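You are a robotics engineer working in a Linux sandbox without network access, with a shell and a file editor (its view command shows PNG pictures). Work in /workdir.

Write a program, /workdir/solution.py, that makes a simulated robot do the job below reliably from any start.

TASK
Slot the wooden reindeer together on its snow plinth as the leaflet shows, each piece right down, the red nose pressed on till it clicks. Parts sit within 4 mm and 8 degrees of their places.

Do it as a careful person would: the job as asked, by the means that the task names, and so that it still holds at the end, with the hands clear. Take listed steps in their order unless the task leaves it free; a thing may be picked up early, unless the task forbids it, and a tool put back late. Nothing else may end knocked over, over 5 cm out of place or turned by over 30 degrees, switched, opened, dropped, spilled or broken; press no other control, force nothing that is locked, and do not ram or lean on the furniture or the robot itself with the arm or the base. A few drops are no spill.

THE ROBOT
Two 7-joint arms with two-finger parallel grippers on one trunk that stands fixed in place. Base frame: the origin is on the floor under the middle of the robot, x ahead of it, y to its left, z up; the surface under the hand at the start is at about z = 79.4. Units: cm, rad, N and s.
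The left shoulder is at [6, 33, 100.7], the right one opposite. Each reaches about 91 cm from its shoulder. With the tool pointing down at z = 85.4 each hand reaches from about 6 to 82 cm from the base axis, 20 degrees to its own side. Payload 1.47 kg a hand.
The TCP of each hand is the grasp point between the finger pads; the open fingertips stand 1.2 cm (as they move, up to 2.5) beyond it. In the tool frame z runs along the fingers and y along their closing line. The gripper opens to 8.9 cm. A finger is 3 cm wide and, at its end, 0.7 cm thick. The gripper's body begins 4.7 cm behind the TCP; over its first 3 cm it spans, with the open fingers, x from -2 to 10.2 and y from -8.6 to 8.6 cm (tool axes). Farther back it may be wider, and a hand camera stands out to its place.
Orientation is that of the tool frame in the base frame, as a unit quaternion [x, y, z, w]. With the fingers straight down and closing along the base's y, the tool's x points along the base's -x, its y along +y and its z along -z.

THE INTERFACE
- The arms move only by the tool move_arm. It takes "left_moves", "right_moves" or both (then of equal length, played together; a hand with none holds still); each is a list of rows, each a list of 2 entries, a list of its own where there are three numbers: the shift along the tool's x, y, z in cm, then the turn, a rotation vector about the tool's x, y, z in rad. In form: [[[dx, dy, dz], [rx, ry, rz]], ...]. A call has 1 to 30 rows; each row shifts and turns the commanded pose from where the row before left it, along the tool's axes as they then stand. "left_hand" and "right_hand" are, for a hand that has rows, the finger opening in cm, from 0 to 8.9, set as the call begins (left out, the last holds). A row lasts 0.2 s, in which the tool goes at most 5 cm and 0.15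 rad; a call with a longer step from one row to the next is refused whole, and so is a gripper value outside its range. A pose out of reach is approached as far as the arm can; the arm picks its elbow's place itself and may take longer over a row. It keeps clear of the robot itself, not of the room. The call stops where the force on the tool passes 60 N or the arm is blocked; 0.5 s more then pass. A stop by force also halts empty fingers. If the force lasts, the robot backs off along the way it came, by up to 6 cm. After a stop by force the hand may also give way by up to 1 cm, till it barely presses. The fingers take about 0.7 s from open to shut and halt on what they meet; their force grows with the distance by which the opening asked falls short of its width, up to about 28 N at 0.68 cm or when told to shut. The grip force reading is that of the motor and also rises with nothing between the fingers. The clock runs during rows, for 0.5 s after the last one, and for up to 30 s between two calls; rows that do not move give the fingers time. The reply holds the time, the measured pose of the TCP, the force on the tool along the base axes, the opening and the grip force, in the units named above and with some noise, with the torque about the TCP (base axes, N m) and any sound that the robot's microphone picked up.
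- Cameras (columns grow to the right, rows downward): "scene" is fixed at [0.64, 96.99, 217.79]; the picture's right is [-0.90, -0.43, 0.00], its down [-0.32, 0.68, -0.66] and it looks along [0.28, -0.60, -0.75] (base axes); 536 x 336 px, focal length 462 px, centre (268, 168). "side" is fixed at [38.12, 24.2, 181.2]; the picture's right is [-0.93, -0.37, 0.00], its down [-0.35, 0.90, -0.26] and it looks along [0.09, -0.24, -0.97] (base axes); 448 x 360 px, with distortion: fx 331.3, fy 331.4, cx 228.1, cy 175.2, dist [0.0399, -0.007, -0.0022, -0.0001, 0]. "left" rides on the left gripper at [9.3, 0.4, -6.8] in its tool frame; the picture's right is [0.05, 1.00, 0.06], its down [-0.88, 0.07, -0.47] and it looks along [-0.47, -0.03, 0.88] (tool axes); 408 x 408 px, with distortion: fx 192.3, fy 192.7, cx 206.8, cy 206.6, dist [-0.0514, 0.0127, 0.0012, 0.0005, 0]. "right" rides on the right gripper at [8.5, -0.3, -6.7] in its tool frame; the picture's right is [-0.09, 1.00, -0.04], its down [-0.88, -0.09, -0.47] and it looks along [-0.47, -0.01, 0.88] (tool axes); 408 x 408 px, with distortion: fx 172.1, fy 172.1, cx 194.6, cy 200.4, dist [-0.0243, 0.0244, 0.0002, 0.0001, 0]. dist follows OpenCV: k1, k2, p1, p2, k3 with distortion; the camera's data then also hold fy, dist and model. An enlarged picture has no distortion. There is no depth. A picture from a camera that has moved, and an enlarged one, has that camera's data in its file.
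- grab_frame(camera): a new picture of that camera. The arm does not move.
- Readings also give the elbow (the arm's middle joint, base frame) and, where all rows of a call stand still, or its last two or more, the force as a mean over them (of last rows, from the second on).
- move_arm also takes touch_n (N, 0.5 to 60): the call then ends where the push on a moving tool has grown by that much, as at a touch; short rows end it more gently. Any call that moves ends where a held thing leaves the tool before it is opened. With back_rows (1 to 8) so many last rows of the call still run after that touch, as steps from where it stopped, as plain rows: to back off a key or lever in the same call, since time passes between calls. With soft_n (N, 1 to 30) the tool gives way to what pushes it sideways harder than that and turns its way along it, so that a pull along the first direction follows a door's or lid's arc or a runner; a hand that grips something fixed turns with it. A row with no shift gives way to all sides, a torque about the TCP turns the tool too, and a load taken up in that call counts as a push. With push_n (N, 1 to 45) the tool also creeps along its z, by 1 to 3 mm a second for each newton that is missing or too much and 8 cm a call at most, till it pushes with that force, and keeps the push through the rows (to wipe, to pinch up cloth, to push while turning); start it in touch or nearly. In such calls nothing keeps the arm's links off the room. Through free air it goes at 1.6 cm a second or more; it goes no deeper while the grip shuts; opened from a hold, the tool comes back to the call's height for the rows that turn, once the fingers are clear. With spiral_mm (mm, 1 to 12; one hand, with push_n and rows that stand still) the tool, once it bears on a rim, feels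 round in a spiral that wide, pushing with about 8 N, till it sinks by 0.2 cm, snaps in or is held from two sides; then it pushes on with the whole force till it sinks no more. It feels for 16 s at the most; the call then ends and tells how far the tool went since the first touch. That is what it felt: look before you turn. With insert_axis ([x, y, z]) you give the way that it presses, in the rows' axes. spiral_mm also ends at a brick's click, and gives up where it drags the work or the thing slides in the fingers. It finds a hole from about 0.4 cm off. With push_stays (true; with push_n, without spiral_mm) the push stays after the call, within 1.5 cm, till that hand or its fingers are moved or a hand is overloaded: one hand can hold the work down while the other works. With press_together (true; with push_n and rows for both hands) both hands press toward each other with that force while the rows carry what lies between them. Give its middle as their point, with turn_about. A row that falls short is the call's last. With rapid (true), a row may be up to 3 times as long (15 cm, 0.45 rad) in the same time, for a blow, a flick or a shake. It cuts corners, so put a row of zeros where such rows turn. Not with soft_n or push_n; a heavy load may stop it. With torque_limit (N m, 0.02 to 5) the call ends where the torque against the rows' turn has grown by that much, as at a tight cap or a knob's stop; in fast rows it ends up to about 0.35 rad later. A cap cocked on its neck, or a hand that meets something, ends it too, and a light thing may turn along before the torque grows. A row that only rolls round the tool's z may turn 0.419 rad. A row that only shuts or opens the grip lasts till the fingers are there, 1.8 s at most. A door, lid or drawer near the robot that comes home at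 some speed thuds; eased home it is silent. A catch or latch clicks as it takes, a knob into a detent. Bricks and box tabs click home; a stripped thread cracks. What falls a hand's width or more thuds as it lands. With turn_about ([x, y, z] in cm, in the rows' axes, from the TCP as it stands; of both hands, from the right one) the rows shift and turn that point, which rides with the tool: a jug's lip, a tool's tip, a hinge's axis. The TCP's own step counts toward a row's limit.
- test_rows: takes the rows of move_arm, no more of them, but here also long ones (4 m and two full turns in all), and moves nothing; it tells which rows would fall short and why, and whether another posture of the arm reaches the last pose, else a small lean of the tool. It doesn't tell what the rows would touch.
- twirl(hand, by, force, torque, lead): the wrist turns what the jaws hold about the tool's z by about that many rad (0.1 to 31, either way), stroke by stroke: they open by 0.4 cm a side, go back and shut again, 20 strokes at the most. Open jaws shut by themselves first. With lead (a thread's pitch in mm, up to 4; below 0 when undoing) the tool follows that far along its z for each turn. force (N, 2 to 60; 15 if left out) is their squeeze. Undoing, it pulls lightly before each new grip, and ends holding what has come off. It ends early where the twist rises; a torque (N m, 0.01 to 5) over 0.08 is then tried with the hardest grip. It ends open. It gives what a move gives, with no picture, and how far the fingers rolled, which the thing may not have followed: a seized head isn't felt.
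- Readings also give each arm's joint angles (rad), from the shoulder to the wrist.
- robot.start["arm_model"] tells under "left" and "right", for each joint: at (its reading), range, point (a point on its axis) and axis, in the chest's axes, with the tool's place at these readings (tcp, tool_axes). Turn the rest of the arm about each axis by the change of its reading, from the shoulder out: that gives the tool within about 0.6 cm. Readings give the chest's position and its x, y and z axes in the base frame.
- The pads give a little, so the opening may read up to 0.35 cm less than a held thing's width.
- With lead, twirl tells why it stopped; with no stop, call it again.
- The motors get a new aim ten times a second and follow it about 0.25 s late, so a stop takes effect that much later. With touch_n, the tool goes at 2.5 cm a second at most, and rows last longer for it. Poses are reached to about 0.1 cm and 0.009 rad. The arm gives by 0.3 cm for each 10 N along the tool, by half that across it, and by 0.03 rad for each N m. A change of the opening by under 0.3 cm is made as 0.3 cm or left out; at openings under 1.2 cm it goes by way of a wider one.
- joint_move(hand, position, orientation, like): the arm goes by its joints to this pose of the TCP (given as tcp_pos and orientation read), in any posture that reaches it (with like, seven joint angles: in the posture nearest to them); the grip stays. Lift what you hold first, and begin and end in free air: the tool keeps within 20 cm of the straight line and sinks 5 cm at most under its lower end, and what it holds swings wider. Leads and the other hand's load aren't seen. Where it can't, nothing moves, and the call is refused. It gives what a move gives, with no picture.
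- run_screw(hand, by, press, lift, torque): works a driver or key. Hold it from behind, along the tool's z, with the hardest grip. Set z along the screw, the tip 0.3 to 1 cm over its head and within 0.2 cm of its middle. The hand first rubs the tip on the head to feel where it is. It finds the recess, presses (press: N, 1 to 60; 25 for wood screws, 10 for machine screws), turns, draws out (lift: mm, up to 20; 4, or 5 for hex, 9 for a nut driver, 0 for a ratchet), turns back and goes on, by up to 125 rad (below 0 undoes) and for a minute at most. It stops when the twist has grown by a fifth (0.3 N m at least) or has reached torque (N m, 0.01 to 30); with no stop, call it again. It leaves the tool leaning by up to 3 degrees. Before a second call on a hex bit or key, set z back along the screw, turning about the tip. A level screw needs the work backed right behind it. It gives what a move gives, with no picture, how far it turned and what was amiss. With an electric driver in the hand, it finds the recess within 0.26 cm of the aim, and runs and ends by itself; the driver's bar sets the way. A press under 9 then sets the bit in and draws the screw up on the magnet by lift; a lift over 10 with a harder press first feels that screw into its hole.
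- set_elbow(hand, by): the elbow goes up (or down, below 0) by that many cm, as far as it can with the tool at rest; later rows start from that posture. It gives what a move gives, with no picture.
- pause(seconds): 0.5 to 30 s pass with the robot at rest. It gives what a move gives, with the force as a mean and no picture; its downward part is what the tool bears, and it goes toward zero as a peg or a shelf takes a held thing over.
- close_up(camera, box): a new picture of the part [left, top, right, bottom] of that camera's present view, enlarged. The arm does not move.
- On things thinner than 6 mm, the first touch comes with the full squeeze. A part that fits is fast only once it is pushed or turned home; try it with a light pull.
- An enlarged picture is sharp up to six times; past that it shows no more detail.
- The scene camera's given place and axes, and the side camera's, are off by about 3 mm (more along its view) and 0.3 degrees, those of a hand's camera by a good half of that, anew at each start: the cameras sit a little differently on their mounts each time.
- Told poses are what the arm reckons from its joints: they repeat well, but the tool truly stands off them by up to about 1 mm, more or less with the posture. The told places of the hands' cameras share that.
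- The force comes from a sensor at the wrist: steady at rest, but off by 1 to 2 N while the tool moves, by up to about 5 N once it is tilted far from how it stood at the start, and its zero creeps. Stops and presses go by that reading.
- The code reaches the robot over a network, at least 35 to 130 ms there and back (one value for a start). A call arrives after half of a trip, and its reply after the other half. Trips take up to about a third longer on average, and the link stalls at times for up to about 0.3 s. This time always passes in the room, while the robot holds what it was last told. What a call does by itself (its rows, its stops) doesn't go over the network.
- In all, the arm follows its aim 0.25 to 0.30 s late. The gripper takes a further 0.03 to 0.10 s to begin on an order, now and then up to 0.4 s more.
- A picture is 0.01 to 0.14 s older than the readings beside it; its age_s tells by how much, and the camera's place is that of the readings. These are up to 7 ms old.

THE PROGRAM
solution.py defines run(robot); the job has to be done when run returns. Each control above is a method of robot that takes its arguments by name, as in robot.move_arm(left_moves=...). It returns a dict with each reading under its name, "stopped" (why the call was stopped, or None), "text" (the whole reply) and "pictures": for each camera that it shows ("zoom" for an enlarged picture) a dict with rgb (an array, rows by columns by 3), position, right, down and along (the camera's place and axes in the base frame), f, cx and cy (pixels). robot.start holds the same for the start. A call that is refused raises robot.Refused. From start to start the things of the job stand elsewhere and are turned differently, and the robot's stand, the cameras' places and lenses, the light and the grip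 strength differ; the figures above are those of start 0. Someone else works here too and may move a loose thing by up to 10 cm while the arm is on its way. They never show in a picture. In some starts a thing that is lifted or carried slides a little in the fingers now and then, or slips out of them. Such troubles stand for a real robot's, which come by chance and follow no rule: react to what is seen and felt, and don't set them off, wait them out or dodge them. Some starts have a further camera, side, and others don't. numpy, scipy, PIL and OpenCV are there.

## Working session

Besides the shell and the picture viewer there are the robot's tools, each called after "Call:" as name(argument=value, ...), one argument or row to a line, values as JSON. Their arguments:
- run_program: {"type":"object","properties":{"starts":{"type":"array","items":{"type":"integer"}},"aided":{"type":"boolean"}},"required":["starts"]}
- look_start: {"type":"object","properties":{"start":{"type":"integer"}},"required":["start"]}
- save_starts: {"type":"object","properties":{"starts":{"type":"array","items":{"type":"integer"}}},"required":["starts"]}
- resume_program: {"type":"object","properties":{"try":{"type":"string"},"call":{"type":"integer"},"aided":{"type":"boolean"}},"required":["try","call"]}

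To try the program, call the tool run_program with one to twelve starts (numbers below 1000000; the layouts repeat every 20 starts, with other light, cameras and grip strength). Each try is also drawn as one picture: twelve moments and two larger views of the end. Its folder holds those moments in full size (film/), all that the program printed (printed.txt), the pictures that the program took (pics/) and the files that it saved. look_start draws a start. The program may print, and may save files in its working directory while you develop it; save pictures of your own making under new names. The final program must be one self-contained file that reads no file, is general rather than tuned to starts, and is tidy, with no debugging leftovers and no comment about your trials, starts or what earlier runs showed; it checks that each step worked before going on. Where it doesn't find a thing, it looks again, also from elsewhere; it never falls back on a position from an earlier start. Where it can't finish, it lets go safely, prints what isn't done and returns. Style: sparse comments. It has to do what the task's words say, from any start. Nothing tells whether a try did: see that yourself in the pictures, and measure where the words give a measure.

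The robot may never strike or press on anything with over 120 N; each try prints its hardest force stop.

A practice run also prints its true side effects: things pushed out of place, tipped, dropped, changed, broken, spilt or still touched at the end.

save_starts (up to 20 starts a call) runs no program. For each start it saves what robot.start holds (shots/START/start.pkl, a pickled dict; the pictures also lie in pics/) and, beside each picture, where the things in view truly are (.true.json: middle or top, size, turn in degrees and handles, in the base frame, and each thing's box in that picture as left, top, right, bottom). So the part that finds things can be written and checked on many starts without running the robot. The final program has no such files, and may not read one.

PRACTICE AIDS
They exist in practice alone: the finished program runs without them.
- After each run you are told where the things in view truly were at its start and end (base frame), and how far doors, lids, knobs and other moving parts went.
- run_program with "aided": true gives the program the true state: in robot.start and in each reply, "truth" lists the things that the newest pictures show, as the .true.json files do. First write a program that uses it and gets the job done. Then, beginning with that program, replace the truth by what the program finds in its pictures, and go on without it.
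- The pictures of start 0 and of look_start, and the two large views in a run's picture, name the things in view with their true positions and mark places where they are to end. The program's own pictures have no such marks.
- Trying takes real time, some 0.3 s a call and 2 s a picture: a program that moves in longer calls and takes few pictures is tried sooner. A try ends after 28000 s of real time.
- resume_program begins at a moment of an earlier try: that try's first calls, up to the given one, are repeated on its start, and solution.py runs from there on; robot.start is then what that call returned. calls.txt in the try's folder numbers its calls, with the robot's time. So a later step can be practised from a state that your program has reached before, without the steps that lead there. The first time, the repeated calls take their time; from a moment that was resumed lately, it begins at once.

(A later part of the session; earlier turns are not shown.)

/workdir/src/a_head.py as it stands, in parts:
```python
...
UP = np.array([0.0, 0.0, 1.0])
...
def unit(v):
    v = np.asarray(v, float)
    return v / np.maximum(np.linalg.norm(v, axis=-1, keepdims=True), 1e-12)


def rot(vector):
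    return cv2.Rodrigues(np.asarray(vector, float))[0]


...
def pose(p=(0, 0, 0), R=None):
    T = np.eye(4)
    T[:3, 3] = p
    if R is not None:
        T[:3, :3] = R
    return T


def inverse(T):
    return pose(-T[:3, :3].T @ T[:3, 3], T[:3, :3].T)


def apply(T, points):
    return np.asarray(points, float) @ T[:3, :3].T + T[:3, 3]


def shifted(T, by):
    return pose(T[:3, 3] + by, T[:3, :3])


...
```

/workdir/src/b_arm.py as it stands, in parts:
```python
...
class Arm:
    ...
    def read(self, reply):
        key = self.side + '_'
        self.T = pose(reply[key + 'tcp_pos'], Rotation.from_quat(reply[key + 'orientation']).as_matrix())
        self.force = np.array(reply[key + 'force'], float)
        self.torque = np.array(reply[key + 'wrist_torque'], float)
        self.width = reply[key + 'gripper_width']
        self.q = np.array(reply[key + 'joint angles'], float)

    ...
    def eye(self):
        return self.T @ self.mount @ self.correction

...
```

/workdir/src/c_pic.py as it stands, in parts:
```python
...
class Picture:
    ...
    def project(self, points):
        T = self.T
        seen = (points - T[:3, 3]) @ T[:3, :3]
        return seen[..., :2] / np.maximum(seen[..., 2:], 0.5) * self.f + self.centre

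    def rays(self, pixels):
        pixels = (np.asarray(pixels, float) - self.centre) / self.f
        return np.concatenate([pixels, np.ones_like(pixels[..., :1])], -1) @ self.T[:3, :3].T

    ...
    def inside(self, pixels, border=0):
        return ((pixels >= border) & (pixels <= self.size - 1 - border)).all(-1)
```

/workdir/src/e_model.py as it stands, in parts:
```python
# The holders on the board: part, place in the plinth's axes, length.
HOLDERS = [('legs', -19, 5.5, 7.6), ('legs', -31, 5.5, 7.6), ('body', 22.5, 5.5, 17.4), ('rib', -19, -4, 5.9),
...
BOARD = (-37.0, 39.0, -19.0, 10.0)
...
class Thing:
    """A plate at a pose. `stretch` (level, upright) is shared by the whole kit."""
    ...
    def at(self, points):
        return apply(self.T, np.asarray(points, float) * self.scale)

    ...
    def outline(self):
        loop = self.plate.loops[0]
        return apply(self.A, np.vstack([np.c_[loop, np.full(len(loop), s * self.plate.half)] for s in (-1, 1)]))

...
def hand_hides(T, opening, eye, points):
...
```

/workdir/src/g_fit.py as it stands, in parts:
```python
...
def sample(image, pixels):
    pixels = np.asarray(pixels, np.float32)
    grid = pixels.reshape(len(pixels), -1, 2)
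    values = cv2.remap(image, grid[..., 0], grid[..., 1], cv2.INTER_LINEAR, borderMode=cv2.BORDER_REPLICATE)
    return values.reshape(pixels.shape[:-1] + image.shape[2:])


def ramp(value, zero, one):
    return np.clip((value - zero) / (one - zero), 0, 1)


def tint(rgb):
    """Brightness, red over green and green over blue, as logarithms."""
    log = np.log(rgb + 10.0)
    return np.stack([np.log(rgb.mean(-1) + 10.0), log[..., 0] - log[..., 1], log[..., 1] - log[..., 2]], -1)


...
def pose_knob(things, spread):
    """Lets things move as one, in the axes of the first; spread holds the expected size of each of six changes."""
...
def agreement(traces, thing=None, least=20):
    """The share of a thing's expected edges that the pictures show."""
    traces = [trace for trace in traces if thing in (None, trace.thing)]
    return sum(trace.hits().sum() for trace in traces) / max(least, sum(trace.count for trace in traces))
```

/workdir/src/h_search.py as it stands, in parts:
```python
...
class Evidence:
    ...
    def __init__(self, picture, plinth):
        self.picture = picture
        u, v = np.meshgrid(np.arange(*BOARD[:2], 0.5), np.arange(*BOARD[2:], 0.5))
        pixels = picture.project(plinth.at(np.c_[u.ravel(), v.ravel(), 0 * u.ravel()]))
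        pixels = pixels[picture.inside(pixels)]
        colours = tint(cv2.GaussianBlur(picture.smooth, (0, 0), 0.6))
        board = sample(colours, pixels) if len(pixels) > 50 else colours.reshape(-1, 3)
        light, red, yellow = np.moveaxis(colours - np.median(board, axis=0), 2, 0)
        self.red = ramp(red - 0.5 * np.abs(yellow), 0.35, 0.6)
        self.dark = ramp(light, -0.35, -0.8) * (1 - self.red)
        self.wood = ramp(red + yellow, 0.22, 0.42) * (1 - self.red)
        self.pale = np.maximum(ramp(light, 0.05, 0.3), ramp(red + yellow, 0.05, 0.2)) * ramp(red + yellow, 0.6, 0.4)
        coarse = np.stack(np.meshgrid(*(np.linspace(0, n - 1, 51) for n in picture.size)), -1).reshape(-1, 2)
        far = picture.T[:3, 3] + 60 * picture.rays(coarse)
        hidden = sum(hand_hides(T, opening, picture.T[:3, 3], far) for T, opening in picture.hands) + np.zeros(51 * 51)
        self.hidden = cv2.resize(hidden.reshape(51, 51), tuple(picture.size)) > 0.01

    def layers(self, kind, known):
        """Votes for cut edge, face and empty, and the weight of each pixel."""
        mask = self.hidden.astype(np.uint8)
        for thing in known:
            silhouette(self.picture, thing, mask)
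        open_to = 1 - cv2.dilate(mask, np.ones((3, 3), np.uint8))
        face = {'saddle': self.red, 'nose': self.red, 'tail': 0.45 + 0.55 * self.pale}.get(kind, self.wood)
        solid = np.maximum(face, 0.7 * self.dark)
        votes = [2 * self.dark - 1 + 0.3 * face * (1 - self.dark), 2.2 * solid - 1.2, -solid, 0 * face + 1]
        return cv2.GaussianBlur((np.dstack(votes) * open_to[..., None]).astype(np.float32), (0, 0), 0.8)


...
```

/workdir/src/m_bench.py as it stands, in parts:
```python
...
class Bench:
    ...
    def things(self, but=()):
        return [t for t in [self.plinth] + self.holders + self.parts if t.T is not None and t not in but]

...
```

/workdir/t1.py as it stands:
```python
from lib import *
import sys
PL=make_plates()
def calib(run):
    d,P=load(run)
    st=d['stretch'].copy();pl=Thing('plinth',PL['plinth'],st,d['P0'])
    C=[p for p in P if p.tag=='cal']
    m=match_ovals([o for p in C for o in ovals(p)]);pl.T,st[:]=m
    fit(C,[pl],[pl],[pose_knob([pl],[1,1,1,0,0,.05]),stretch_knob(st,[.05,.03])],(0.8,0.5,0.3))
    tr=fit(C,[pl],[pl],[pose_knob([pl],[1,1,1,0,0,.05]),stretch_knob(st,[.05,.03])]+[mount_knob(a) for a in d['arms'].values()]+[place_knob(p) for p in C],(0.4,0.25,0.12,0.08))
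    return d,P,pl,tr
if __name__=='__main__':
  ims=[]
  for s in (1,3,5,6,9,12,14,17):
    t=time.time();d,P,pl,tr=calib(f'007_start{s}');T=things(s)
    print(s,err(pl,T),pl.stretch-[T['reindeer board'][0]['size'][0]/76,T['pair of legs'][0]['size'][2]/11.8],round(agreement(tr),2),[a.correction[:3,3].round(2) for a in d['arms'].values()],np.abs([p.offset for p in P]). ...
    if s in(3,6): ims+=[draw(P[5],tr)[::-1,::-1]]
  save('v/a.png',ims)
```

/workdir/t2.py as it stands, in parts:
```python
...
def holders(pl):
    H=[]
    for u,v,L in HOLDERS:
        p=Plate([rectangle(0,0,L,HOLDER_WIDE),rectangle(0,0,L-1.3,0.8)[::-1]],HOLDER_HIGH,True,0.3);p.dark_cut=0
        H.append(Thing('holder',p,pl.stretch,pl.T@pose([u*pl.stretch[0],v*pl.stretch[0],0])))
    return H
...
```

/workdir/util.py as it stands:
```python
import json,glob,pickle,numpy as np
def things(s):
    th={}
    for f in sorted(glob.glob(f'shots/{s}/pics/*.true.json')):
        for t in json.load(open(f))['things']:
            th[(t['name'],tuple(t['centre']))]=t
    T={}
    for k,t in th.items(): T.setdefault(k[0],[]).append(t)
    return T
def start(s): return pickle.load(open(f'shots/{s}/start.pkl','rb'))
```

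View /workdir/v/a.png

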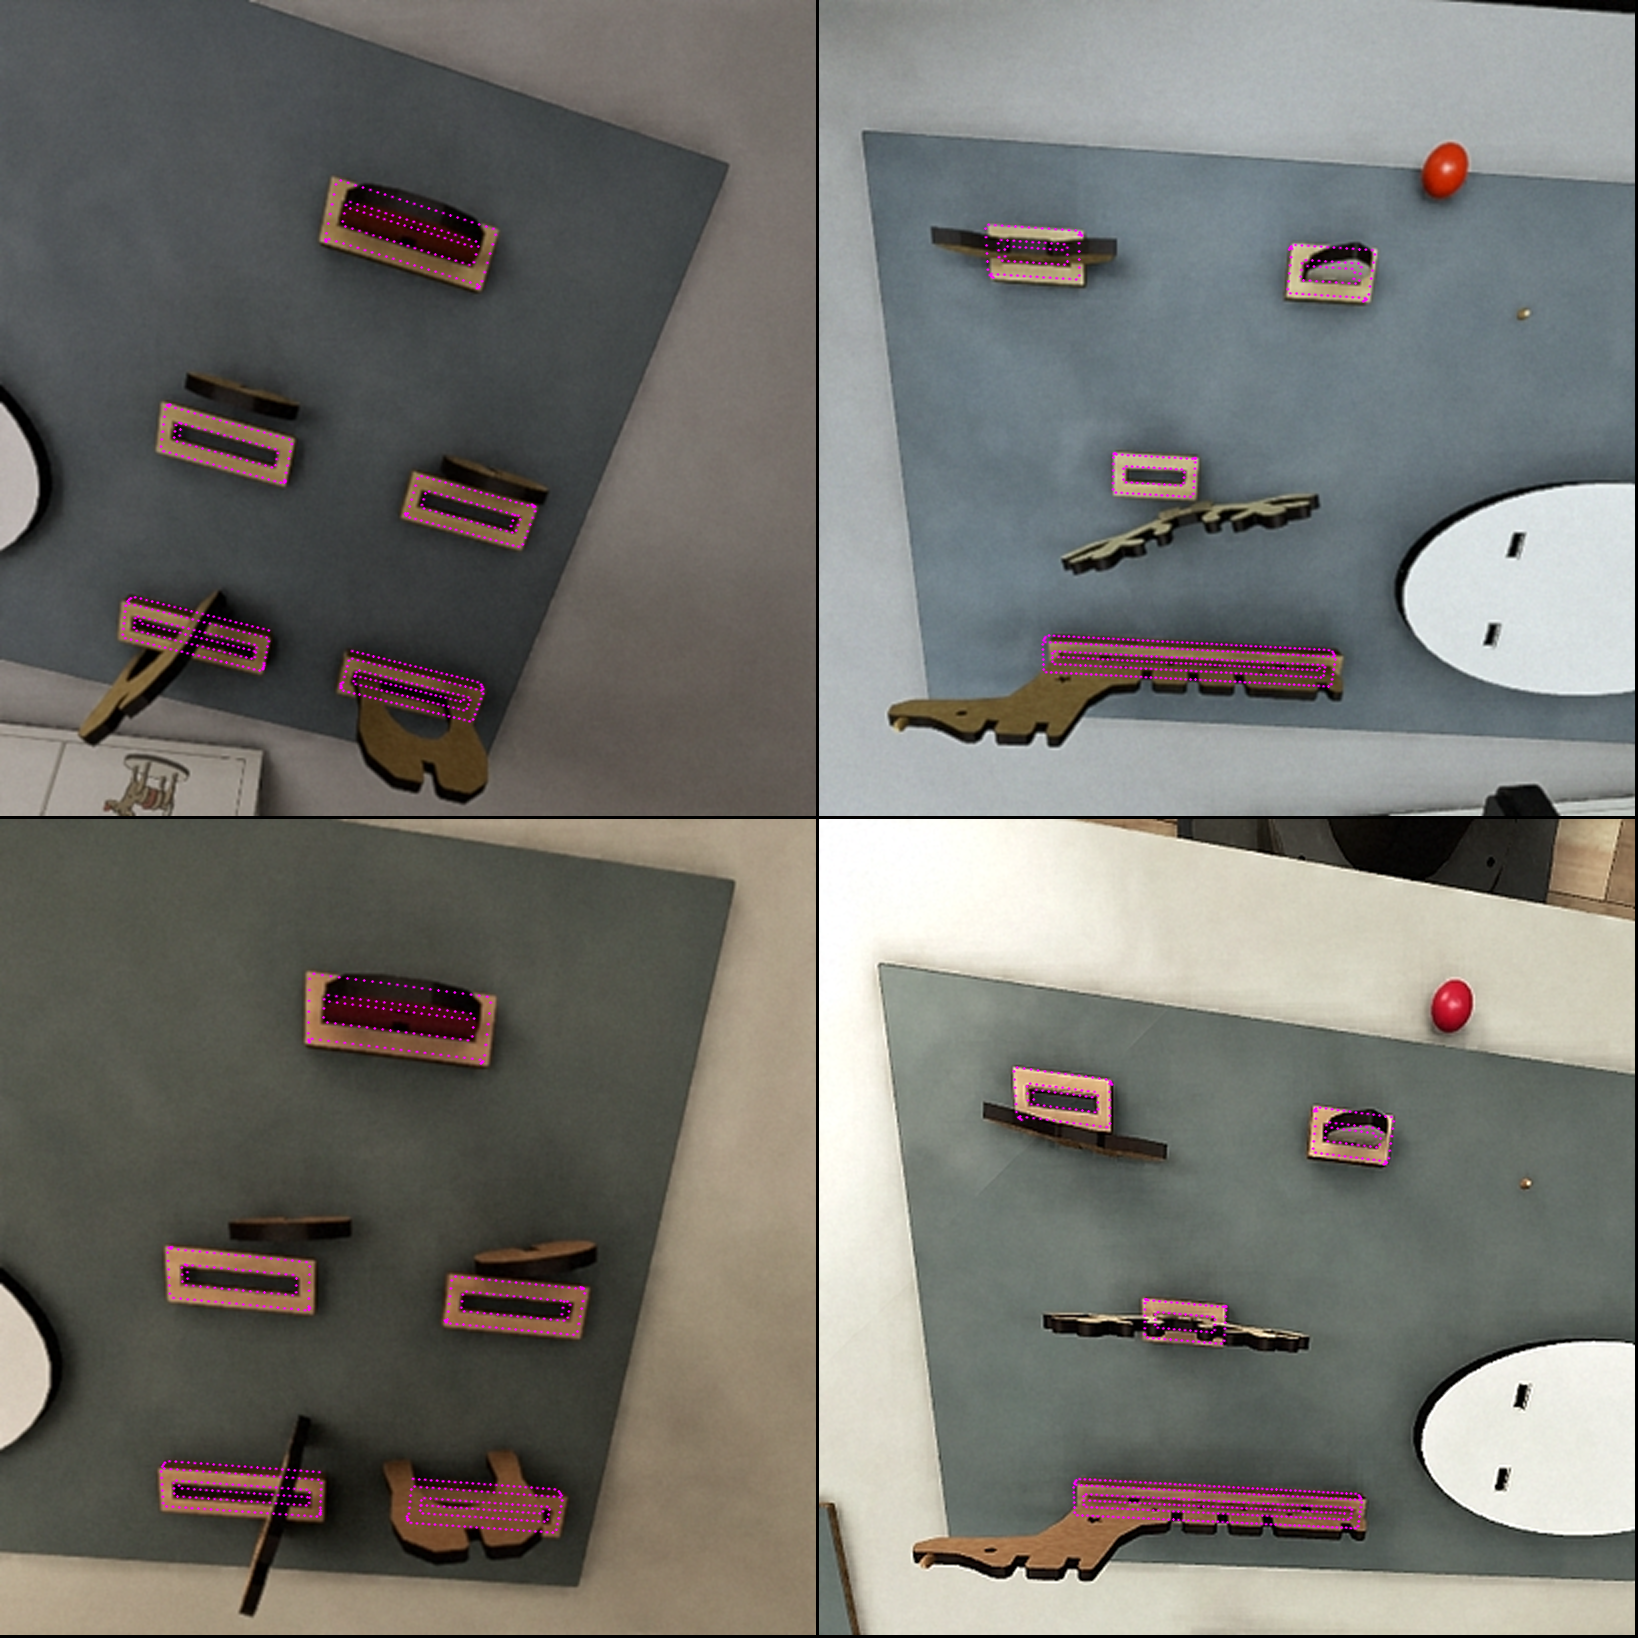

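```bash
cd /workdir && python3 - <<'E'
s=open('src/e_model.py').read()
a=s.index('# The holders');b=s.index('BOARD = ')
s=s[:a]+'''# The holders on the board: place in the board's axes and length.
HOLDERS = [(-19, 5.5, 7.8), (-31, 5.5, 7.8), (22.25, 5.5, 17.9), (-19, -4, 6.0), (-31, -4, 6.0), (-25, -13.5, 6.8),
           (17, -14.5, 4.0), (31, -14.5, 4.4), (25, -5, 4.4)]
HOLDER_WIDE, HOLDER_HIGH = 2.1, 1.2
'''+s[b:]
open('src/e_model.py','w').write(s)
E
python3 t2.py 5 3
```

```text
start 5 0.1
body [(0.67, 0.94), (0.24, 0.49), (0.24, 0.11), (0.23, 0.09)] (array([0.02, 0.09, 0.13]), 0.8) 0.6 1.1
legs [(1.01, 0.91), (0.98, 0.9), (0.83, 0.9), (0.37, 0.15)] (array([-0.03, -0.01,  0.1 ]), 0.1) 0.5 1.0
legs [(0.98, 0.9), (0.83, 0.9), (0.37, 0.15), (0.31, 0.14)] (array([0.06, 0.02, 0.11]), -0.3) 0.5 1.0
antlers [(0.75, 0.93), (0.32, 0.64), (0.28, 0.14), (0.24, 0.77)] (array([-0.03,  0.02,  0.11]), 0.2) 0.5 1.0
saddle [(0.91, 0.86), (0.75, 0.86), (0.42, 0.59), (0.33, 0.72)] (array([0.  , 0.02, 0.08]), 0.5) 0.3 0.7
rib [(1.16, 0.87), (1.15, 0.87), (0.97, 0.88), (0.87, 0.87)] (array([0.03, 0.02, 0.1 ]), -0.4) 0.3 0.8
rib [(1.16, 0.87), (1.15, 0.87), (0.81, 0.54), (0.59, 0.57)] (array([0.07, 0.05, 0.1 ]), -0.4) 0.3 0.7
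ears [(0.61, 0.94), (0.47, 0.64), (0.44, 0.68), (0.43, 0.65)] (array([-0.04,  0.01,  0.02]), 0.5) 0.2 0.6
tail [(0.87, 0.57), (0.84, 0.51), (0.83, 0.63), (0.79, 0.65)] (array([-3.85, 44.69,  0.1 ]), 0.3) 0.3 0.6
start 3 0.09
body [(0.74, 0.96), (0.31, 0.2), (0.27, 0.31), (0.27, 0.21)] (array([0.08, 0.09, 0.01]), -0.1) 0.6 1.0
legs [(0.99, 0.84), (0.9, 0.93), (0.61, 0.09), (0.57, 0.09)] (array([0.05, 0.06, 0.08]), -0.1) 0.4 0.9
legs [(0.99, 0.84), (0.61, 0.09), (0.57, 0.09), (0.49, 0.08)] (array([0.04, 0.1 , 0.08]), -0.8) 0.4 0.9
antlers [(0.62, 0.88), (0.41, 0.17), (0.3, 0.24), (0.27, 0.18)] (array([ 0.1 ,  0.02, -0.08]), -0.2) 0.5 1.0
saddle [(0.84, 0.88), (0.68, 0.88), (0.22, 0.32), (0.21, 0.31)] (array([ 0.08,  0.07, -0.07]), -0.1) 0.3 0.7
rib [(1.16, 0.87), (1.14, 0.89), (0.88, 0.89), (0.88, 0.24)] (array([0.11, 0.06, 0.01]), -0.1) 0.3 0.7
rib [(1.16, 0.87), (0.88, 0.24), (0.82, 0.24), (0.71, 0.87)] (array([0.12, 0.03, 0.01]), 0.5) 0.3 0.8
ears [(1.36, 0.91), (0.97, 0.91), (0.83, 0.76), (0.79, 0.16)] (array([ 0.09,  0.01, -0.09]), 0.3) 0.2 0.7
tail [(0.95, 0.11), (0.94, 0.14), (0.9, 0.17), (0.9, 0.19)] (array([-8.91,  4.53,  0.09]), 1.3) 0.2 0.6
```

```bash
cd /workdir && python3 - <<'E'
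s=open('src/h_search.py').read()
s=s.replace("""        self.dark = ramp(light, -0.35, -0.8) * (1 - self.red)
""","""        self.dark = ramp(light, -0.35, -0.8) * (1 - self.red)
        self.dark *= 1 - cv2.morphologyEx(self.dark, cv2.MORPH_OPEN, np.ones((int(picture.f / 20),) * 2, np.uint8))
""")
s=s.replace("""        face = {'saddle': self.red, 'nose': self.red, 'tail': 0.45 + 0.55 * self.pale}.get(kind, self.wood)
        solid = np.maximum(face, 0.7 * self.dark)
""","""        face = {'saddle': self.red, 'nose': self.red, 'tail': self.pale}.get(kind, self.wood)
        solid = np.maximum(face, 0.7 * self.dark)
""")
s=s.replace("""        self.pale = np.maximum(ramp(light, 0.05, 0.3), ramp(red + yellow, 0.05, 0.2)) * ramp(red + yellow, 0.6, 0.4)
""","""        self.pale = 0.45 + 0.55 * np.maximum(ramp(light, 0.05, 0.3), ramp(red + yellow, 0.05, 0.2))
        self.pale *= ramp(red + yellow, 0.6, 0.4) * ramp(light, -0.8, -0.35)
""")
open('src/h_search.py','w').write(s)
E
python3 t2.py 1 3 5 6 9 12 14 17 > v/o.txt; grep -E "tail|start" v/o.txt; grep -v -E "tail|start" v/o.txt | sed 's/\[(\([^)]*\)).*\] (array/\1 (/' | awk '{printf "%s | ", $0; if (NR%2==0) print ""}' | cut -c1-150
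```

```text
start 1 0.11
tail [(0.67, 0.27), (0.67, 0.27), (0.66, 0.07), (0.66, 0.01)] (array([29.38, -6.02, -0.13]), 84.4) 0.3 0.7
start 3 0.1
tail [(0.78, 0.28), (0.76, 0.24), (0.75, 0.31), (0.71, 0.27)] (array([29.73, -1.1 ,  0.09]), 84.2) 0.3 0.7
start 5 0.1
tail [(0.78, 0.03), (0.72, 0.08), (0.7, 0.04), (0.69, 0.09)] (array([ 17.  , -33.24,   0.11]), 39.9) 0.3 0.7
start 6 0.1
tail [(1.06, 0.81), (1.0, 0.82), (0.67, 0.03), (0.65, 0.06)] (array([-0.08,  0.02,  0.  ]), -0.0) 0.3 0.8
start 9 0.1
tail [(0.85, 0.04), (0.75, 0.09), (0.72, 0.08), (0.71, 0.06)] (array([19.65, 36.92,  0.13]), -89.6) 0.3 0.8
start 12 0.1
tail [(1.02, 0.89), (0.98, 0.88), (0.71, 0.04), (0.68, 0.03)] (array([-0.14,  0.06,  0.  ]), 0.9) 0.3 0.8
start 14 0.1
tail [(0.65, 0.0), (0.65, 0.0), (0.65, 0.0), (0.65, 0.05)] (array([-4.28, 12.33,  0.21]), -20.0) 0.3 0.7
start 17 0.1
tail [(0.7, 0.0), (0.68, 0.0), (0.68, 0.0), (0.67, 0.05)] (array([-2.73, 14.16, -0.01]), -43.1) 0.3 0.8
body 0.81, 0.95 (([-0.1 ,  0.05, -0.22]), -0.1) 0.7 1.2 | legs 0.97, 0.88 (([-0.08, -0.03, -0.16]), 0.3) 0.5 1.0 | 
legs 0.97, 0.88 (([-0.07,  0.09, -0.23]), -0.6) 0.5 0.9 | antlers 0.71, 0.91 (([-0.09,  0.09, -0.17]), 0.1) 0.5 1.0 | 
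saddle 0.76, 0.81 (([-0.04,  0.07, -0.26]), -0.0) 0.3 0.9 | rib 0.99, 0.18 (([-0.05,  0.06, -0.2 ]), -0.4) 0.3 0.8 | 
rib 0.99, 0.18 (([-0.03,  0.01, -0.2 ]), 0.2) 0.3 0.7 | ears 1.1, 0.87 (([-0.11,  0.11, -0.16]), -0.3) 0.3 0.8 | 
body 0.74, 0.96 (([0.08, 0.09, 0.01]), -0.1) 0.6 1.1 | legs 0.97, 0.84 (([0.05, 0.06, 0.08]), -0.1) 0.5 1.0 | 
legs 0.97, 0.84 (([0.04, 0.1 , 0.08]), -0.8) 0.5 1.0 | antlers 0.62, 0.88 (([ 0.1 ,  0.02, -0.08]), -0.2) 0.5 1.0 | 
saddle 0.84, 0.88 (([ 0.08,  0.07, -0.07]), -0.1) 0.3 0.8 | rib 1.16, 0.87 (([0.11, 0.06, 0.01]), -0.1) 0.3 0.9 | 
rib 1.16, 0.87 (([0.12, 0.03, 0.01]), 0.5) 0.3 0.8 | ears 1.36, 0.91 (([ 0.09,  0.01, -0.09]), 0.3) 0.3 0.8 | 
body 0.63, 0.94 (([0.02, 0.09, 0.13]), 0.8) 0.7 1.2 | legs 1.01, 0.91 (([-0.03, -0.01,  0.1 ]), 0.1) 0.5 1.1 | 
legs 0.98, 0.9 (([0.06, 0.02, 0.11]), -0.3) 0.5 1.1 | antlers 0.75, 0.93 (([-0.03,  0.02,  0.11]), 0.2) 0.6 1.1 | 
saddle 0.91, 0.86 (([0.  , 0.02, 0.08]), 0.5) 0.4 0.9 | rib 1.16, 0.87 (([0.03, 0.02, 0.1 ]), -0.4) 0.3 0.9 | 
rib 1.16, 0.87 (([0.07, 0.05, 0.1 ]), -0.4) 0.3 0.9 | ears 0.57, 0.94 (([-0.04,  0.01,  0.02]), 0.5) 0.3 0.8 | 
body 0.63, 0.85 (([-0.07,  0.06, -0.06]), 0.6) 0.7 1.3 | legs 1.02, 0.9 (([-0.04,  0.1 ,  0.02]), -0.7) 0.5 1.1 | 
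legs 1.0, 0.88 (([-0.12,  0.08, -0.02]), 0.2) 0.5 1.1 | antlers 0.43, 0.27 (([  0.95, -30.87,  -0.11]), 45.3) 0.5 1.0 | 
saddle 0.9, 0.77 (([-0.06,  0.08, -0.06]), -0.6) 0.3 0.9 | rib 0.85, 0.84 (([-0.03,  0.06, -0.01]), -0.4) 0.3 0.9 | 
rib 0.85, 0.84 (([-0.07,  0.09,  0.03]), -0.2) 0.3 0.8 | ears 1.07, 0.8 (([-0.06,  0.02, -0.  ]), -0.4) 0.3 0.8 | 
body 0.64, 0.95 (([-0.08, -0.1 ,  0.07]), -0.3) 0.7 1.2 | legs 0.85, 0.76 (([-0.17, -0.13,  0.08]), 0.4) 0.5 1.1 | 
legs 0.67, 0.71 (([-0.09, -0.16,  0.  ]), -0.0) 0.5 1.1 | antlers 0.71, 0.87 (([-0.08, -0.09,  0.13]), 0.3) 0.6 1.2 | 
saddle 1.3, 0.74 (([-0.1 , -0.17, -0.02]), -0.6) 0.4 0.9 | rib 0.77, 0.75 (([-0.17, -0.08,  0.01]), -0.2) 0.3 0.8 | 
rib 0.58, 0.19 (([  2.1 , -52.91,   0.12]), 4.8) 0.3 0.7 | ears 0.91, 0.91 (([-0.04, -0.07,  0.08]), 0.3) 0.3 0.7 | 
body 0.49, 0.91 (([-0.13,  0.13, -0.06]), 0.5) 0.7 1.1 | legs 1.07, 0.89 (([-0.07,  0.07, -0.15]), -0.3) 0.5 1.1 | 
legs 0.9, 0.78 (([-0.12,  0.05, -0.13]), -0.1) 0.5 1.1 | antlers 0.56, 0.88 (([-0.14,  0.07, -0.05]), 0.4) 0.5 0.9 | 
saddle 1.01, 0.88 (([-0.12, -0.01, -0.03]), -0.5) 0.3 0.9 | rib 0.95, 0.89 (([-0.13,  0.02, -0.08]), -0.2) 0.3 0.8 | 
rib 0.85, 0.2 (([-0.15,  0.05, -0.07]), 0.7) 0.3 0.8 | ears 1.23, 0.84 (([-0.07,  0.02, -0.09]), -0.3) 0.3 0.8 | 
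body 0.63, 0.93 (([0.04, 0.02, 0.13]), 0.5) 0.7 1.2 | legs 1.09, 0.92 (([ 0.04, -0.09,  0.06]), 0.2) 0.5 1.1 | 
legs 1.09, 0.92 (([-0.05, -0.02,  0.08]), 0.1) 0.5 1.0 | antlers 0.11, 0.43 (([-19.48,  17.47,   0.22]), 5.5) 0.6 0.9 | 
saddle 0.89, 0.87 (([ 0.02, -0.09,  0.14]), 0.3) 0.3 0.9 | rib 0.88, 0.91 (([ 0.05, -0.04,  0.12]), 0.4) 0.3 0.8 | 
rib 0.88, 0.91 (([ 0.02, -0.11,  0.14]), 0.1) 0.3 0.8 | ears 1.25, 0.9 (([-0.02,  0.01,  0.09]), 0.1) 0.3 0.8 | 
body 0.66, 0.89 (([0.01, 0.08, 0.01]), 0.3) 0.8 1.3 | legs 1.06, 0.72 (([ 0.21,  0.14, -0.18]), 0.3) 0.5 1.2 | 
legs 1.06, 0.72 (([-0.12,  0.12, -0.02]), 0.8) 0.6 1.2 | antlers 0.26, 0.14 (([-23.42,  -1.  ,  -0.01]), 30.4) 0.6 0.9 | 
saddle 0.82, 0.8 (([-0.08,  0.09, -0.04]), 0.2) 0.3 0.9 | rib 0.91, 0.88 (([ 0.03,  0.15, -0.04]), 0.7) 0.3 0.9 | 
rib 0.88, 0.87 (([-0.03,  0.15, -0.07]), 1.1) 0.3 0.8 | ears 1.22, 0.89 (([-0.04,  0.02,  0.03]), 0.3) 0.3 0.8 | 
```

```bash
cd /workdir && cat > src/h_search.py <<'E'
# ---------------------------------------------------------------- searching for parts

PAIRS = np.triu_indices(3)


def silhouette(picture, thing, mask):
    points = thing.outline()
    if ((points - picture.T[:3, 3]) @ picture.T[:3, 2]).min() > 1:
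        a, b = np.split(np.round(picture.project(points)).astype(np.int32), 2)
        for polygon in [a, b, *np.stack([a, b, np.roll(b, 1, 0), np.roll(a, 1, 0)], 1)]:
            cv2.fillPoly(mask, [polygon], 1)


class Evidence:
    """What the pixels of a picture look like against the board, and how its edges run in the board's axes."""

    def __init__(self, picture, board):
        self.picture = picture
        u, v = np.meshgrid(np.arange(*BOARD[:2], 0.5), np.arange(*BOARD[2:], 0.5))
        pixels = picture.project(board.at(np.c_[u.ravel(), v.ravel(), 0 * u.ravel()]))
        pixels = pixels[picture.inside(pixels)]
        soft = cv2.GaussianBlur(picture.smooth, (0, 0), 0.6)
        colours = tint(soft)
        ground = sample(colours, pixels) if len(pixels) > 50 else colours.reshape(-1, 3)
        light, red, yellow = np.moveaxis(colours - np.median(ground, axis=0), 2, 0)
        self.red = ramp(red - 0.5 * np.abs(yellow), 0.35, 0.6)
        self.dark = ramp(light, -0.3, -0.7) * (1 - self.red)
        self.dark *= 1 - cv2.morphologyEx(self.dark, cv2.MORPH_OPEN, np.ones((int(picture.f / 20),) * 2, np.uint8))
        self.wood = ramp(red + yellow, 0.15, 0.35) * (1 - self.red)

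        gx, gy = (cv2.Sobel(np.log(soft + 25), -1, i, 1 - i) / 8 for i in (1, 0))
        power = (gx * gx + gy * gy).mean(2) + 0.035 ** 2
        c, s = ((v.mean(2) / power)[..., None] for v in (gx * gx - gy * gy, 2 * gx * gy))
        axes = board.T[:3, :3].T @ picture.T[:3, :3]
        grid = np.stack(np.meshgrid(*(np.arange(n) for n in picture.size)), -1)
        a, b = (axes[:, i] - (grid[..., i, None] - picture.centre[i]) / picture.f * axes[:, 2] for i in (0, 1))
        (a1, a2), (b1, b2) = ([w[..., k] for k in PAIRS] for w in (a, b))
        self.runs = c * (b1 * b2 - a1 * a2) - s * (a1 * b2 + b1 * a2)

        far = picture.T[:3, 3] + 60 * picture.rays(grid[4::8, 4::8])
        hidden = np.zeros(far.shape[:2])
        for T, opening in picture.hands:
            hidden += hand_hides(T, opening, picture.T[:3, 3], far.reshape(-1, 3)).reshape(hidden.shape)
        self.hidden = cv2.resize(hidden, tuple(picture.size)) > 0.01

    def free(self, known):
        """The pixels that neither a hand nor a known thing accounts for."""
        mask = self.hidden.astype(np.uint8)
        for thing in known:
            silhouette(self.picture, thing, mask)
        return 1 - cv2.dilate(mask, np.ones((3, 3), np.uint8))

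    def layers(self, kind, known):
        """Votes for a cut edge, a face and the six terms of an edge's run, then each pixel's weight."""
        face = {'saddle': self.red, 'tail': 0.5 - 0.5 * self.red, 'antlers': 0.5 + 0.3 * self.wood}.get(kind, self.wood)
        votes = np.dstack([self.dark, np.maximum(face, 0.5 * self.dark) - 0.5, self.runs, np.ones_like(face)])
        votes = cv2.GaussianBlur((votes * self.free(known)[..., None]).astype(np.float32), (0, 0), 1.0)
        return [np.ascontiguousarray(v) for v in np.split(votes, 3, axis=2)]


def scan(part, evidence, known, board, zone, rest, count=6):
    """The likeliest poses, best first, of a part that rests in a zone of the board as `rest` says."""
    cell, pad = 0.25, 76
    low = np.array(zone[::2]) * board.stretch[0]
    size = np.ceil((np.array(zone[1::2]) * board.stretch[0] - low) / cell).astype(int)
    plate = part.plate
    rest = shifted(rest, -apply(rest @ part.shaping, (plate.low + plate.high) / 2) * [1, 1, 0])
    to_board = rest @ part.shaping
    flat = lambda points, z=0.0: np.c_[points, np.broadcast_to(z, len(points))]
    thin = lambda points, n: points[::max(1, len(points) // n)]
    upright = abs(to_board[2, 2]) < 0.5
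    top = 0.0 if upright else plate.half * np.sign(to_board[2, 2])
    rim, runs = thin(plate.points, 70), unit(flat(thin(plate.tangents, 70)) @ to_board[:3, :3].T)
    cut = thin(plate.points[flat(plate.normals) @ to_board[2, :3] > 0.5], 30)
    probes = [(p, [0], [1 / len(cut)]) for p in flat(cut)]
    probes += [(p, [1], [1 / len(thin(plate.inner, 30))]) for p in flat(thin(plate.inner, 30), top)]
    sides = plate.half * (-1) ** np.arange(len(rim)) if upright else top
    probes += [(p, range(2, 8), 2 * ((2 - np.eye(3)) * np.outer(t, t))[PAIRS] / len(rim))
               for p, t in zip(flat(rim, sides), runs)]
    places = apply(to_board, [p for p, _, _ in probes]) / cell
    turns = np.radians(np.arange(0, 360, 3) if part.kind == 'body' else np.arange(0, 180 if upright else 360, 5))
    spins = np.array([rot(UP * turn) for turn in turns])
    layers = [e.layers(part.kind, known) for e in evidence]
    scores = np.zeros((len(turns), size[1], size[0]), np.float32)
    for level in np.unique(np.round(places[:, 2])):
        total = 0
        for e, layer in zip(evidence, layers):
            K = np.array([[e.picture.f, 0, e.picture.centre[0]], [0, e.picture.f, e.picture.centre[1]], [0, 0, 1]])
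            M = inverse(e.picture.T) @ board.T
            H = K @ np.column_stack([M[:3, 0] * cell, M[:3, 1] * cell, apply(M, [*(low - pad * cell), level * cell])])
            total = total + np.dstack([cv2.warpPerspective(v, H, tuple(size + 2 * pad),
                                                           flags=cv2.INTER_LINEAR | cv2.WARP_INVERSE_MAP) for v in layer])
        votes = np.ascontiguousarray(np.moveaxis(total[..., :8] / (total[..., 8:] + 0.7), 2, 0))
        for n in np.flatnonzero(np.round(places[:, 2]) == level):
            vote = sum(np.float32(w) * votes[k] for k, w in zip(*probes[n][1:]))
            for score, (i, j, _) in zip(scores, np.round(spins @ places[n]).astype(int) + pad):
                score += vote[j:j + size[1], i:i + size[0]]
    poses = []
    for _ in range(count):
        k, j, i = np.unravel_index(scores.argmax(), scores.shape)
        poses.append((scores[k, j, i], board.T @ pose([*(low + cell * np.array([i, j])), 0], spins[k]) @ rest))
        alike = np.cos((turns - turns[k]) * (2 if turns[-1] < np.pi else 1)) > 0.8
        scores[alike, max(j - 5, 0):j + 6, max(i - 5, 0):i + 6] = -9
    return poses


E
cat > t3.py <<'E'
from t2 import *
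for s in map(int,sys.argv[1:]):
    d,P,pl,tr=calib(f'007_start{s}');T=things(s);pl.stretch[1]+=0.025
    H=holders(pl);S=[p for p in P if p.tag=='survey']
    E=[Evidence(p,pl) for p in S];known=[pl]+H;t=time.time()
    print('start',s,end=' ')
    for kind in ['body','legs','legs','antlers','saddle','rib','rib','ears','tail']:
        part=Thing(kind,PL[kind],pl.stretch);L=kind in('legs','rib','saddle');sl=slice(0,3) if L else slice(3,6)
        c=scan(part,E[sl],known,pl,(-42,-4,-24,14) if L else (0,42,-24,14),np.eye(4))
        out=[]
        for sc,T0 in c:
            part.T=T0
            tr=fit(S[sl],[part],known+[part],[pose_knob([part],[.5,.5,.1,.01,.01,.1])])
            e=err(part,T)
            out.append((agreement(tr),sc,part.T,np.abs(e[0]).max()<.35 and abs(e[1])<4))
        best=max(out,key=lambda o:o[0]);part.T=best[2];known.append(part)
        g=[o for o in out if o[3]];b=[o for o in out if not o[3]]
        print(kind+('' if best[3] else '!!!'),'%.2f/%.2f'%(max([o[1] for o in g],default=0),max([o[1] for o in b],default=0)),'(%.0f/%.0f)'%(100*max([o[0] for o in g],default=0),100*max([o[0] for o in b],default=0)),end=' ')
    print(round(time.time()-t,1))
E
python3 t3.py 1 3 5 6 > v/o1.txt & python3 t3.py 9 12 14 17 > v/o2.txt; wait; cat v/o1.txt v/o2.txt
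```

```text
start 1 body 1.19/0.57 (94/37) legs 1.14/0.73 (90/22) legs 1.14/0.59 (89/17) antlers 1.14/0.48 (91/22) saddle 1.03/0.53 (81/34) rib 1.08/0.60 (88/24) rib 0.97/0.60 (84/24) ears 1.43/1.05 (87/51) tail 0.62/0.48 (85/37) 13.3
start 3 body 1.17/0.55 (96/34) legs 1.19/0.67 (93/27) legs 1.11/0.67 (84/29) antlers 1.02/0.41 (89/23) saddle 0.87/0.48 (88/39) rib 1.22/0.00 (89/0) rib 1.22/0.59 (88/21) ears 1.49/1.01 (92/38) tail 0.63/0.50 (90/31) 13.3
start 5 body 1.05/0.51 (95/35) legs 1.27/0.74 (90/28) legs 1.27/0.74 (90/28) antlers 0.93/0.47 (93/20) saddle 1.08/0.60 (86/37) rib 1.29/0.77 (87/25) rib 1.29/0.77 (87/25) ears 0.80/0.43 (94/52) tail 0.70/0.51 (87/20) 13.8
start 6 body 1.06/0.62 (85/32) legs 1.13/0.67 (90/27) legs 1.13/0.67 (88/27) antlers 0.92/0.38 (85/20) saddle 1.03/0.56 (77/47) rib 1.00/0.79 (84/35) rib 1.00/0.79 (85/35) ears 1.43/0.95 (80/37) tail 0.76/0.46 (82/26) 13.0
start 9 body 1.10/0.52 (95/36) legs 1.18/0.68 (76/31) legs 1.18/0.50 (71/16) antlers 1.01/0.46 (87/20) saddle 1.35/0.78 (74/34) rib 1.02/0.65 (75/29) rib 0.76/0.44 (71/21) ears 1.61/1.24 (90/65) tail 0.58/0.54 (89/47) 14.5
start 12 body 1.06/0.50 (91/35) legs 1.08/0.69 (89/45) legs 1.05/0.69 (78/45) antlers 1.15/0.63 (88/32) saddle 1.03/0.58 (88/37) rib 1.11/0.61 (89/20) rib 1.02/0.61 (82/24) ears 1.42/1.07 (84/38) tail 0.87/0.53 (88/38) 13.9
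start 14 body 1.07/0.52 (93/39) legs 1.07/0.77 (94/30) legs 1.07/0.60 (91/34) antlers 0.96/0.40 (87/22) saddle 1.05/0.55 (87/50) rib 1.06/0.70 (93/37) rib 1.06/0.70 (92/37) ears 1.57/1.15 (90/40) tail 0.57/0.47 (90/24) 14.2
start 17 body 1.21/0.67 (89/36) legs 1.13/0.73 (78/40) legs 1.13/0.73 (70/31) antlers 1.06/0.41 (87/21) saddle 1.06/0.56 (80/44) rib 1.15/0.64 (89/35) rib 1.12/0.52 (88/27) ears 1.56/1.24 (89/50) tail 0.65/0.49 (88/22) 13.8
```

```bash
cd /workdir && python3 - <<'E'
from lib import *
s=start(0)
for side in('left','right'):
    m=s['arm_model'][side]
    print(side,np.array(m['range']).T,m['at'])
print(np.array(m['point']),np.array(m['axis']),m['tcp'],m['tool_axes'])
print(s.keys())
E
ls runs/006_start20; head -c 1500 runs/006_start20/calls.txt; grep -i -m5 -E "sound|heard|microph" runs/00*/printed.txt | cut -c1-300
```

```text
left [[-3.054 -2.025 -3.054 -0.052 -3.054 -1.658 -3.054]
 [ 3.054  2.059  3.054  3.159  3.054  3.107  3.054]] [1.62246, -0.72763, -0.92712, 2.10906, -0.56025, 1.52961, -2.27539]
right [[-3.054 -2.025 -3.054 -0.052 -3.054 -1.658 -3.054]
 [ 3.054  2.059  3.054  3.159  3.054  3.107  3.054]] [1.01875, -0.36338, -0.33947, 1.87326, -0.1206, 1.61338, -2.44643]
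[[  6.   -33.     0.  ]
 [  6.   -33.     0.  ]
 [  0.54 -41.87  27.39]
 [  4.45 -38.84  29.15]
 [ 31.08 -17.84  38.26]
 [ 31.08 -17.84  38.26]
 [ 36.92 -12.99  28.55]] [[ 0.     0.     1.   ]
 [-0.852  0.524  0.   ]
 [-0.186 -0.303  0.935]
 [-0.64   0.759  0.118]
 [ 0.767  0.64   0.042]
 [-0.64   0.768 -0.002]
 [ 0.    -0.002 -1.   ]] [36.92, -13.02, 13.57] [[-1.0, 0.0002, -0.0004], [0.0002, 1.0, -0.002], [0.0004, -0.002, -1.0]]
dict_keys(['stopped', 'text', 'time', 'left_tcp_pos', 'left_orientation', 'left_force', 'left_wrist_torque', 'left_gripper_width', 'left_grip_force', 'left_joint angles', 'left_elbow', 'right_tcp_pos', 'right_orientation', 'right_force', 'right_wrist_torque', 'right_gripper_width', 'right_grip_force', 'right_joint angles', 'right_elbow', 'chest position', 'chest axes', 'pictures', 'arm_model'])
calls.txt
film
film.png
log.pkl
pics
printed.txt
solution.py
1 4.4 s joint_move
2 8.5 s joint_move
3 11.3 s joint_move
4 12.5 s move_arm
5 12.6 s close_up
6 13.9 s move_arm
7 14.0 s close_up
8 15.2 s move_arm
9 15.4 s close_up
10 16.6 s move_arm
11 16.7 s close_up
12 19.5 s joint_move
13 22.1 s joint_move
14 23.3 s move_arm
15 23.4 s close_up
16 25.9 s joint_move
17 27.2 s move_arm
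18 27.3 s close_up
19 28.5 s move_arm
20 28.6 s close_up
21 29.9 s move_arm
22 30.0 s close_up
23 33.1 s joint_move
24 36.2 s move_arm
25 37.6 s move_arm
26 39.1 s move_arm
27 40.7 s move_arm
28 42.0 s move_arm
29 45.4 s move_arm
30 49.4 s move_arm
31 49.5 s close_up
32 49.7 s close_up
33 49.8 s close_up
34 49.9 s close_up
35 53.2 s move_arm
36 56.8 s move_arm
37 57.6 s move_arm
38 59.7 s move_arm
39 60.9 s move_arm
40 62.5 s move_arm
41 65.0 s joint_move
42 66.4 s move_arm
43 67.7 s move_arm
44 69.3 s move_arm
45 70.8 s move_arm
46 72.2 s move_arm
47 75.8 s move_arm
48 79.8 s move_arm
49 80.0 s close_up
50 80.1 s close_up
51 83.3 s move_arm
52 87.2 s move_arm
53 88.1 s move_arm
54 90.5 s move_arm
55 91.8 s move_arm
56 93.4 s move_arm
57 95.2 s joint_move
58 96.8 s move_arm
59 98.1 s move_arm
60 99.3 s move_arm
61 100.8 s move_arm
62 102.4 s move_arm
63 105.8 s move_arm
64 109.9 s move_arm
65 110.0 s close_up
66 110.1 s close_up
67 113.4 s move_arm
68 117.2 s move_arm
69 118.1 s move_arm
70 120.5 s move_arm
71 121.8 s move_arm
72 123.6 s move_arm
73 125.9 s joint_move
74 127.7 s move_arm
75 128.9 s move_arm
76 130.4 s move_arm
77 131.8 s move_arm
78 133.4 s 
```

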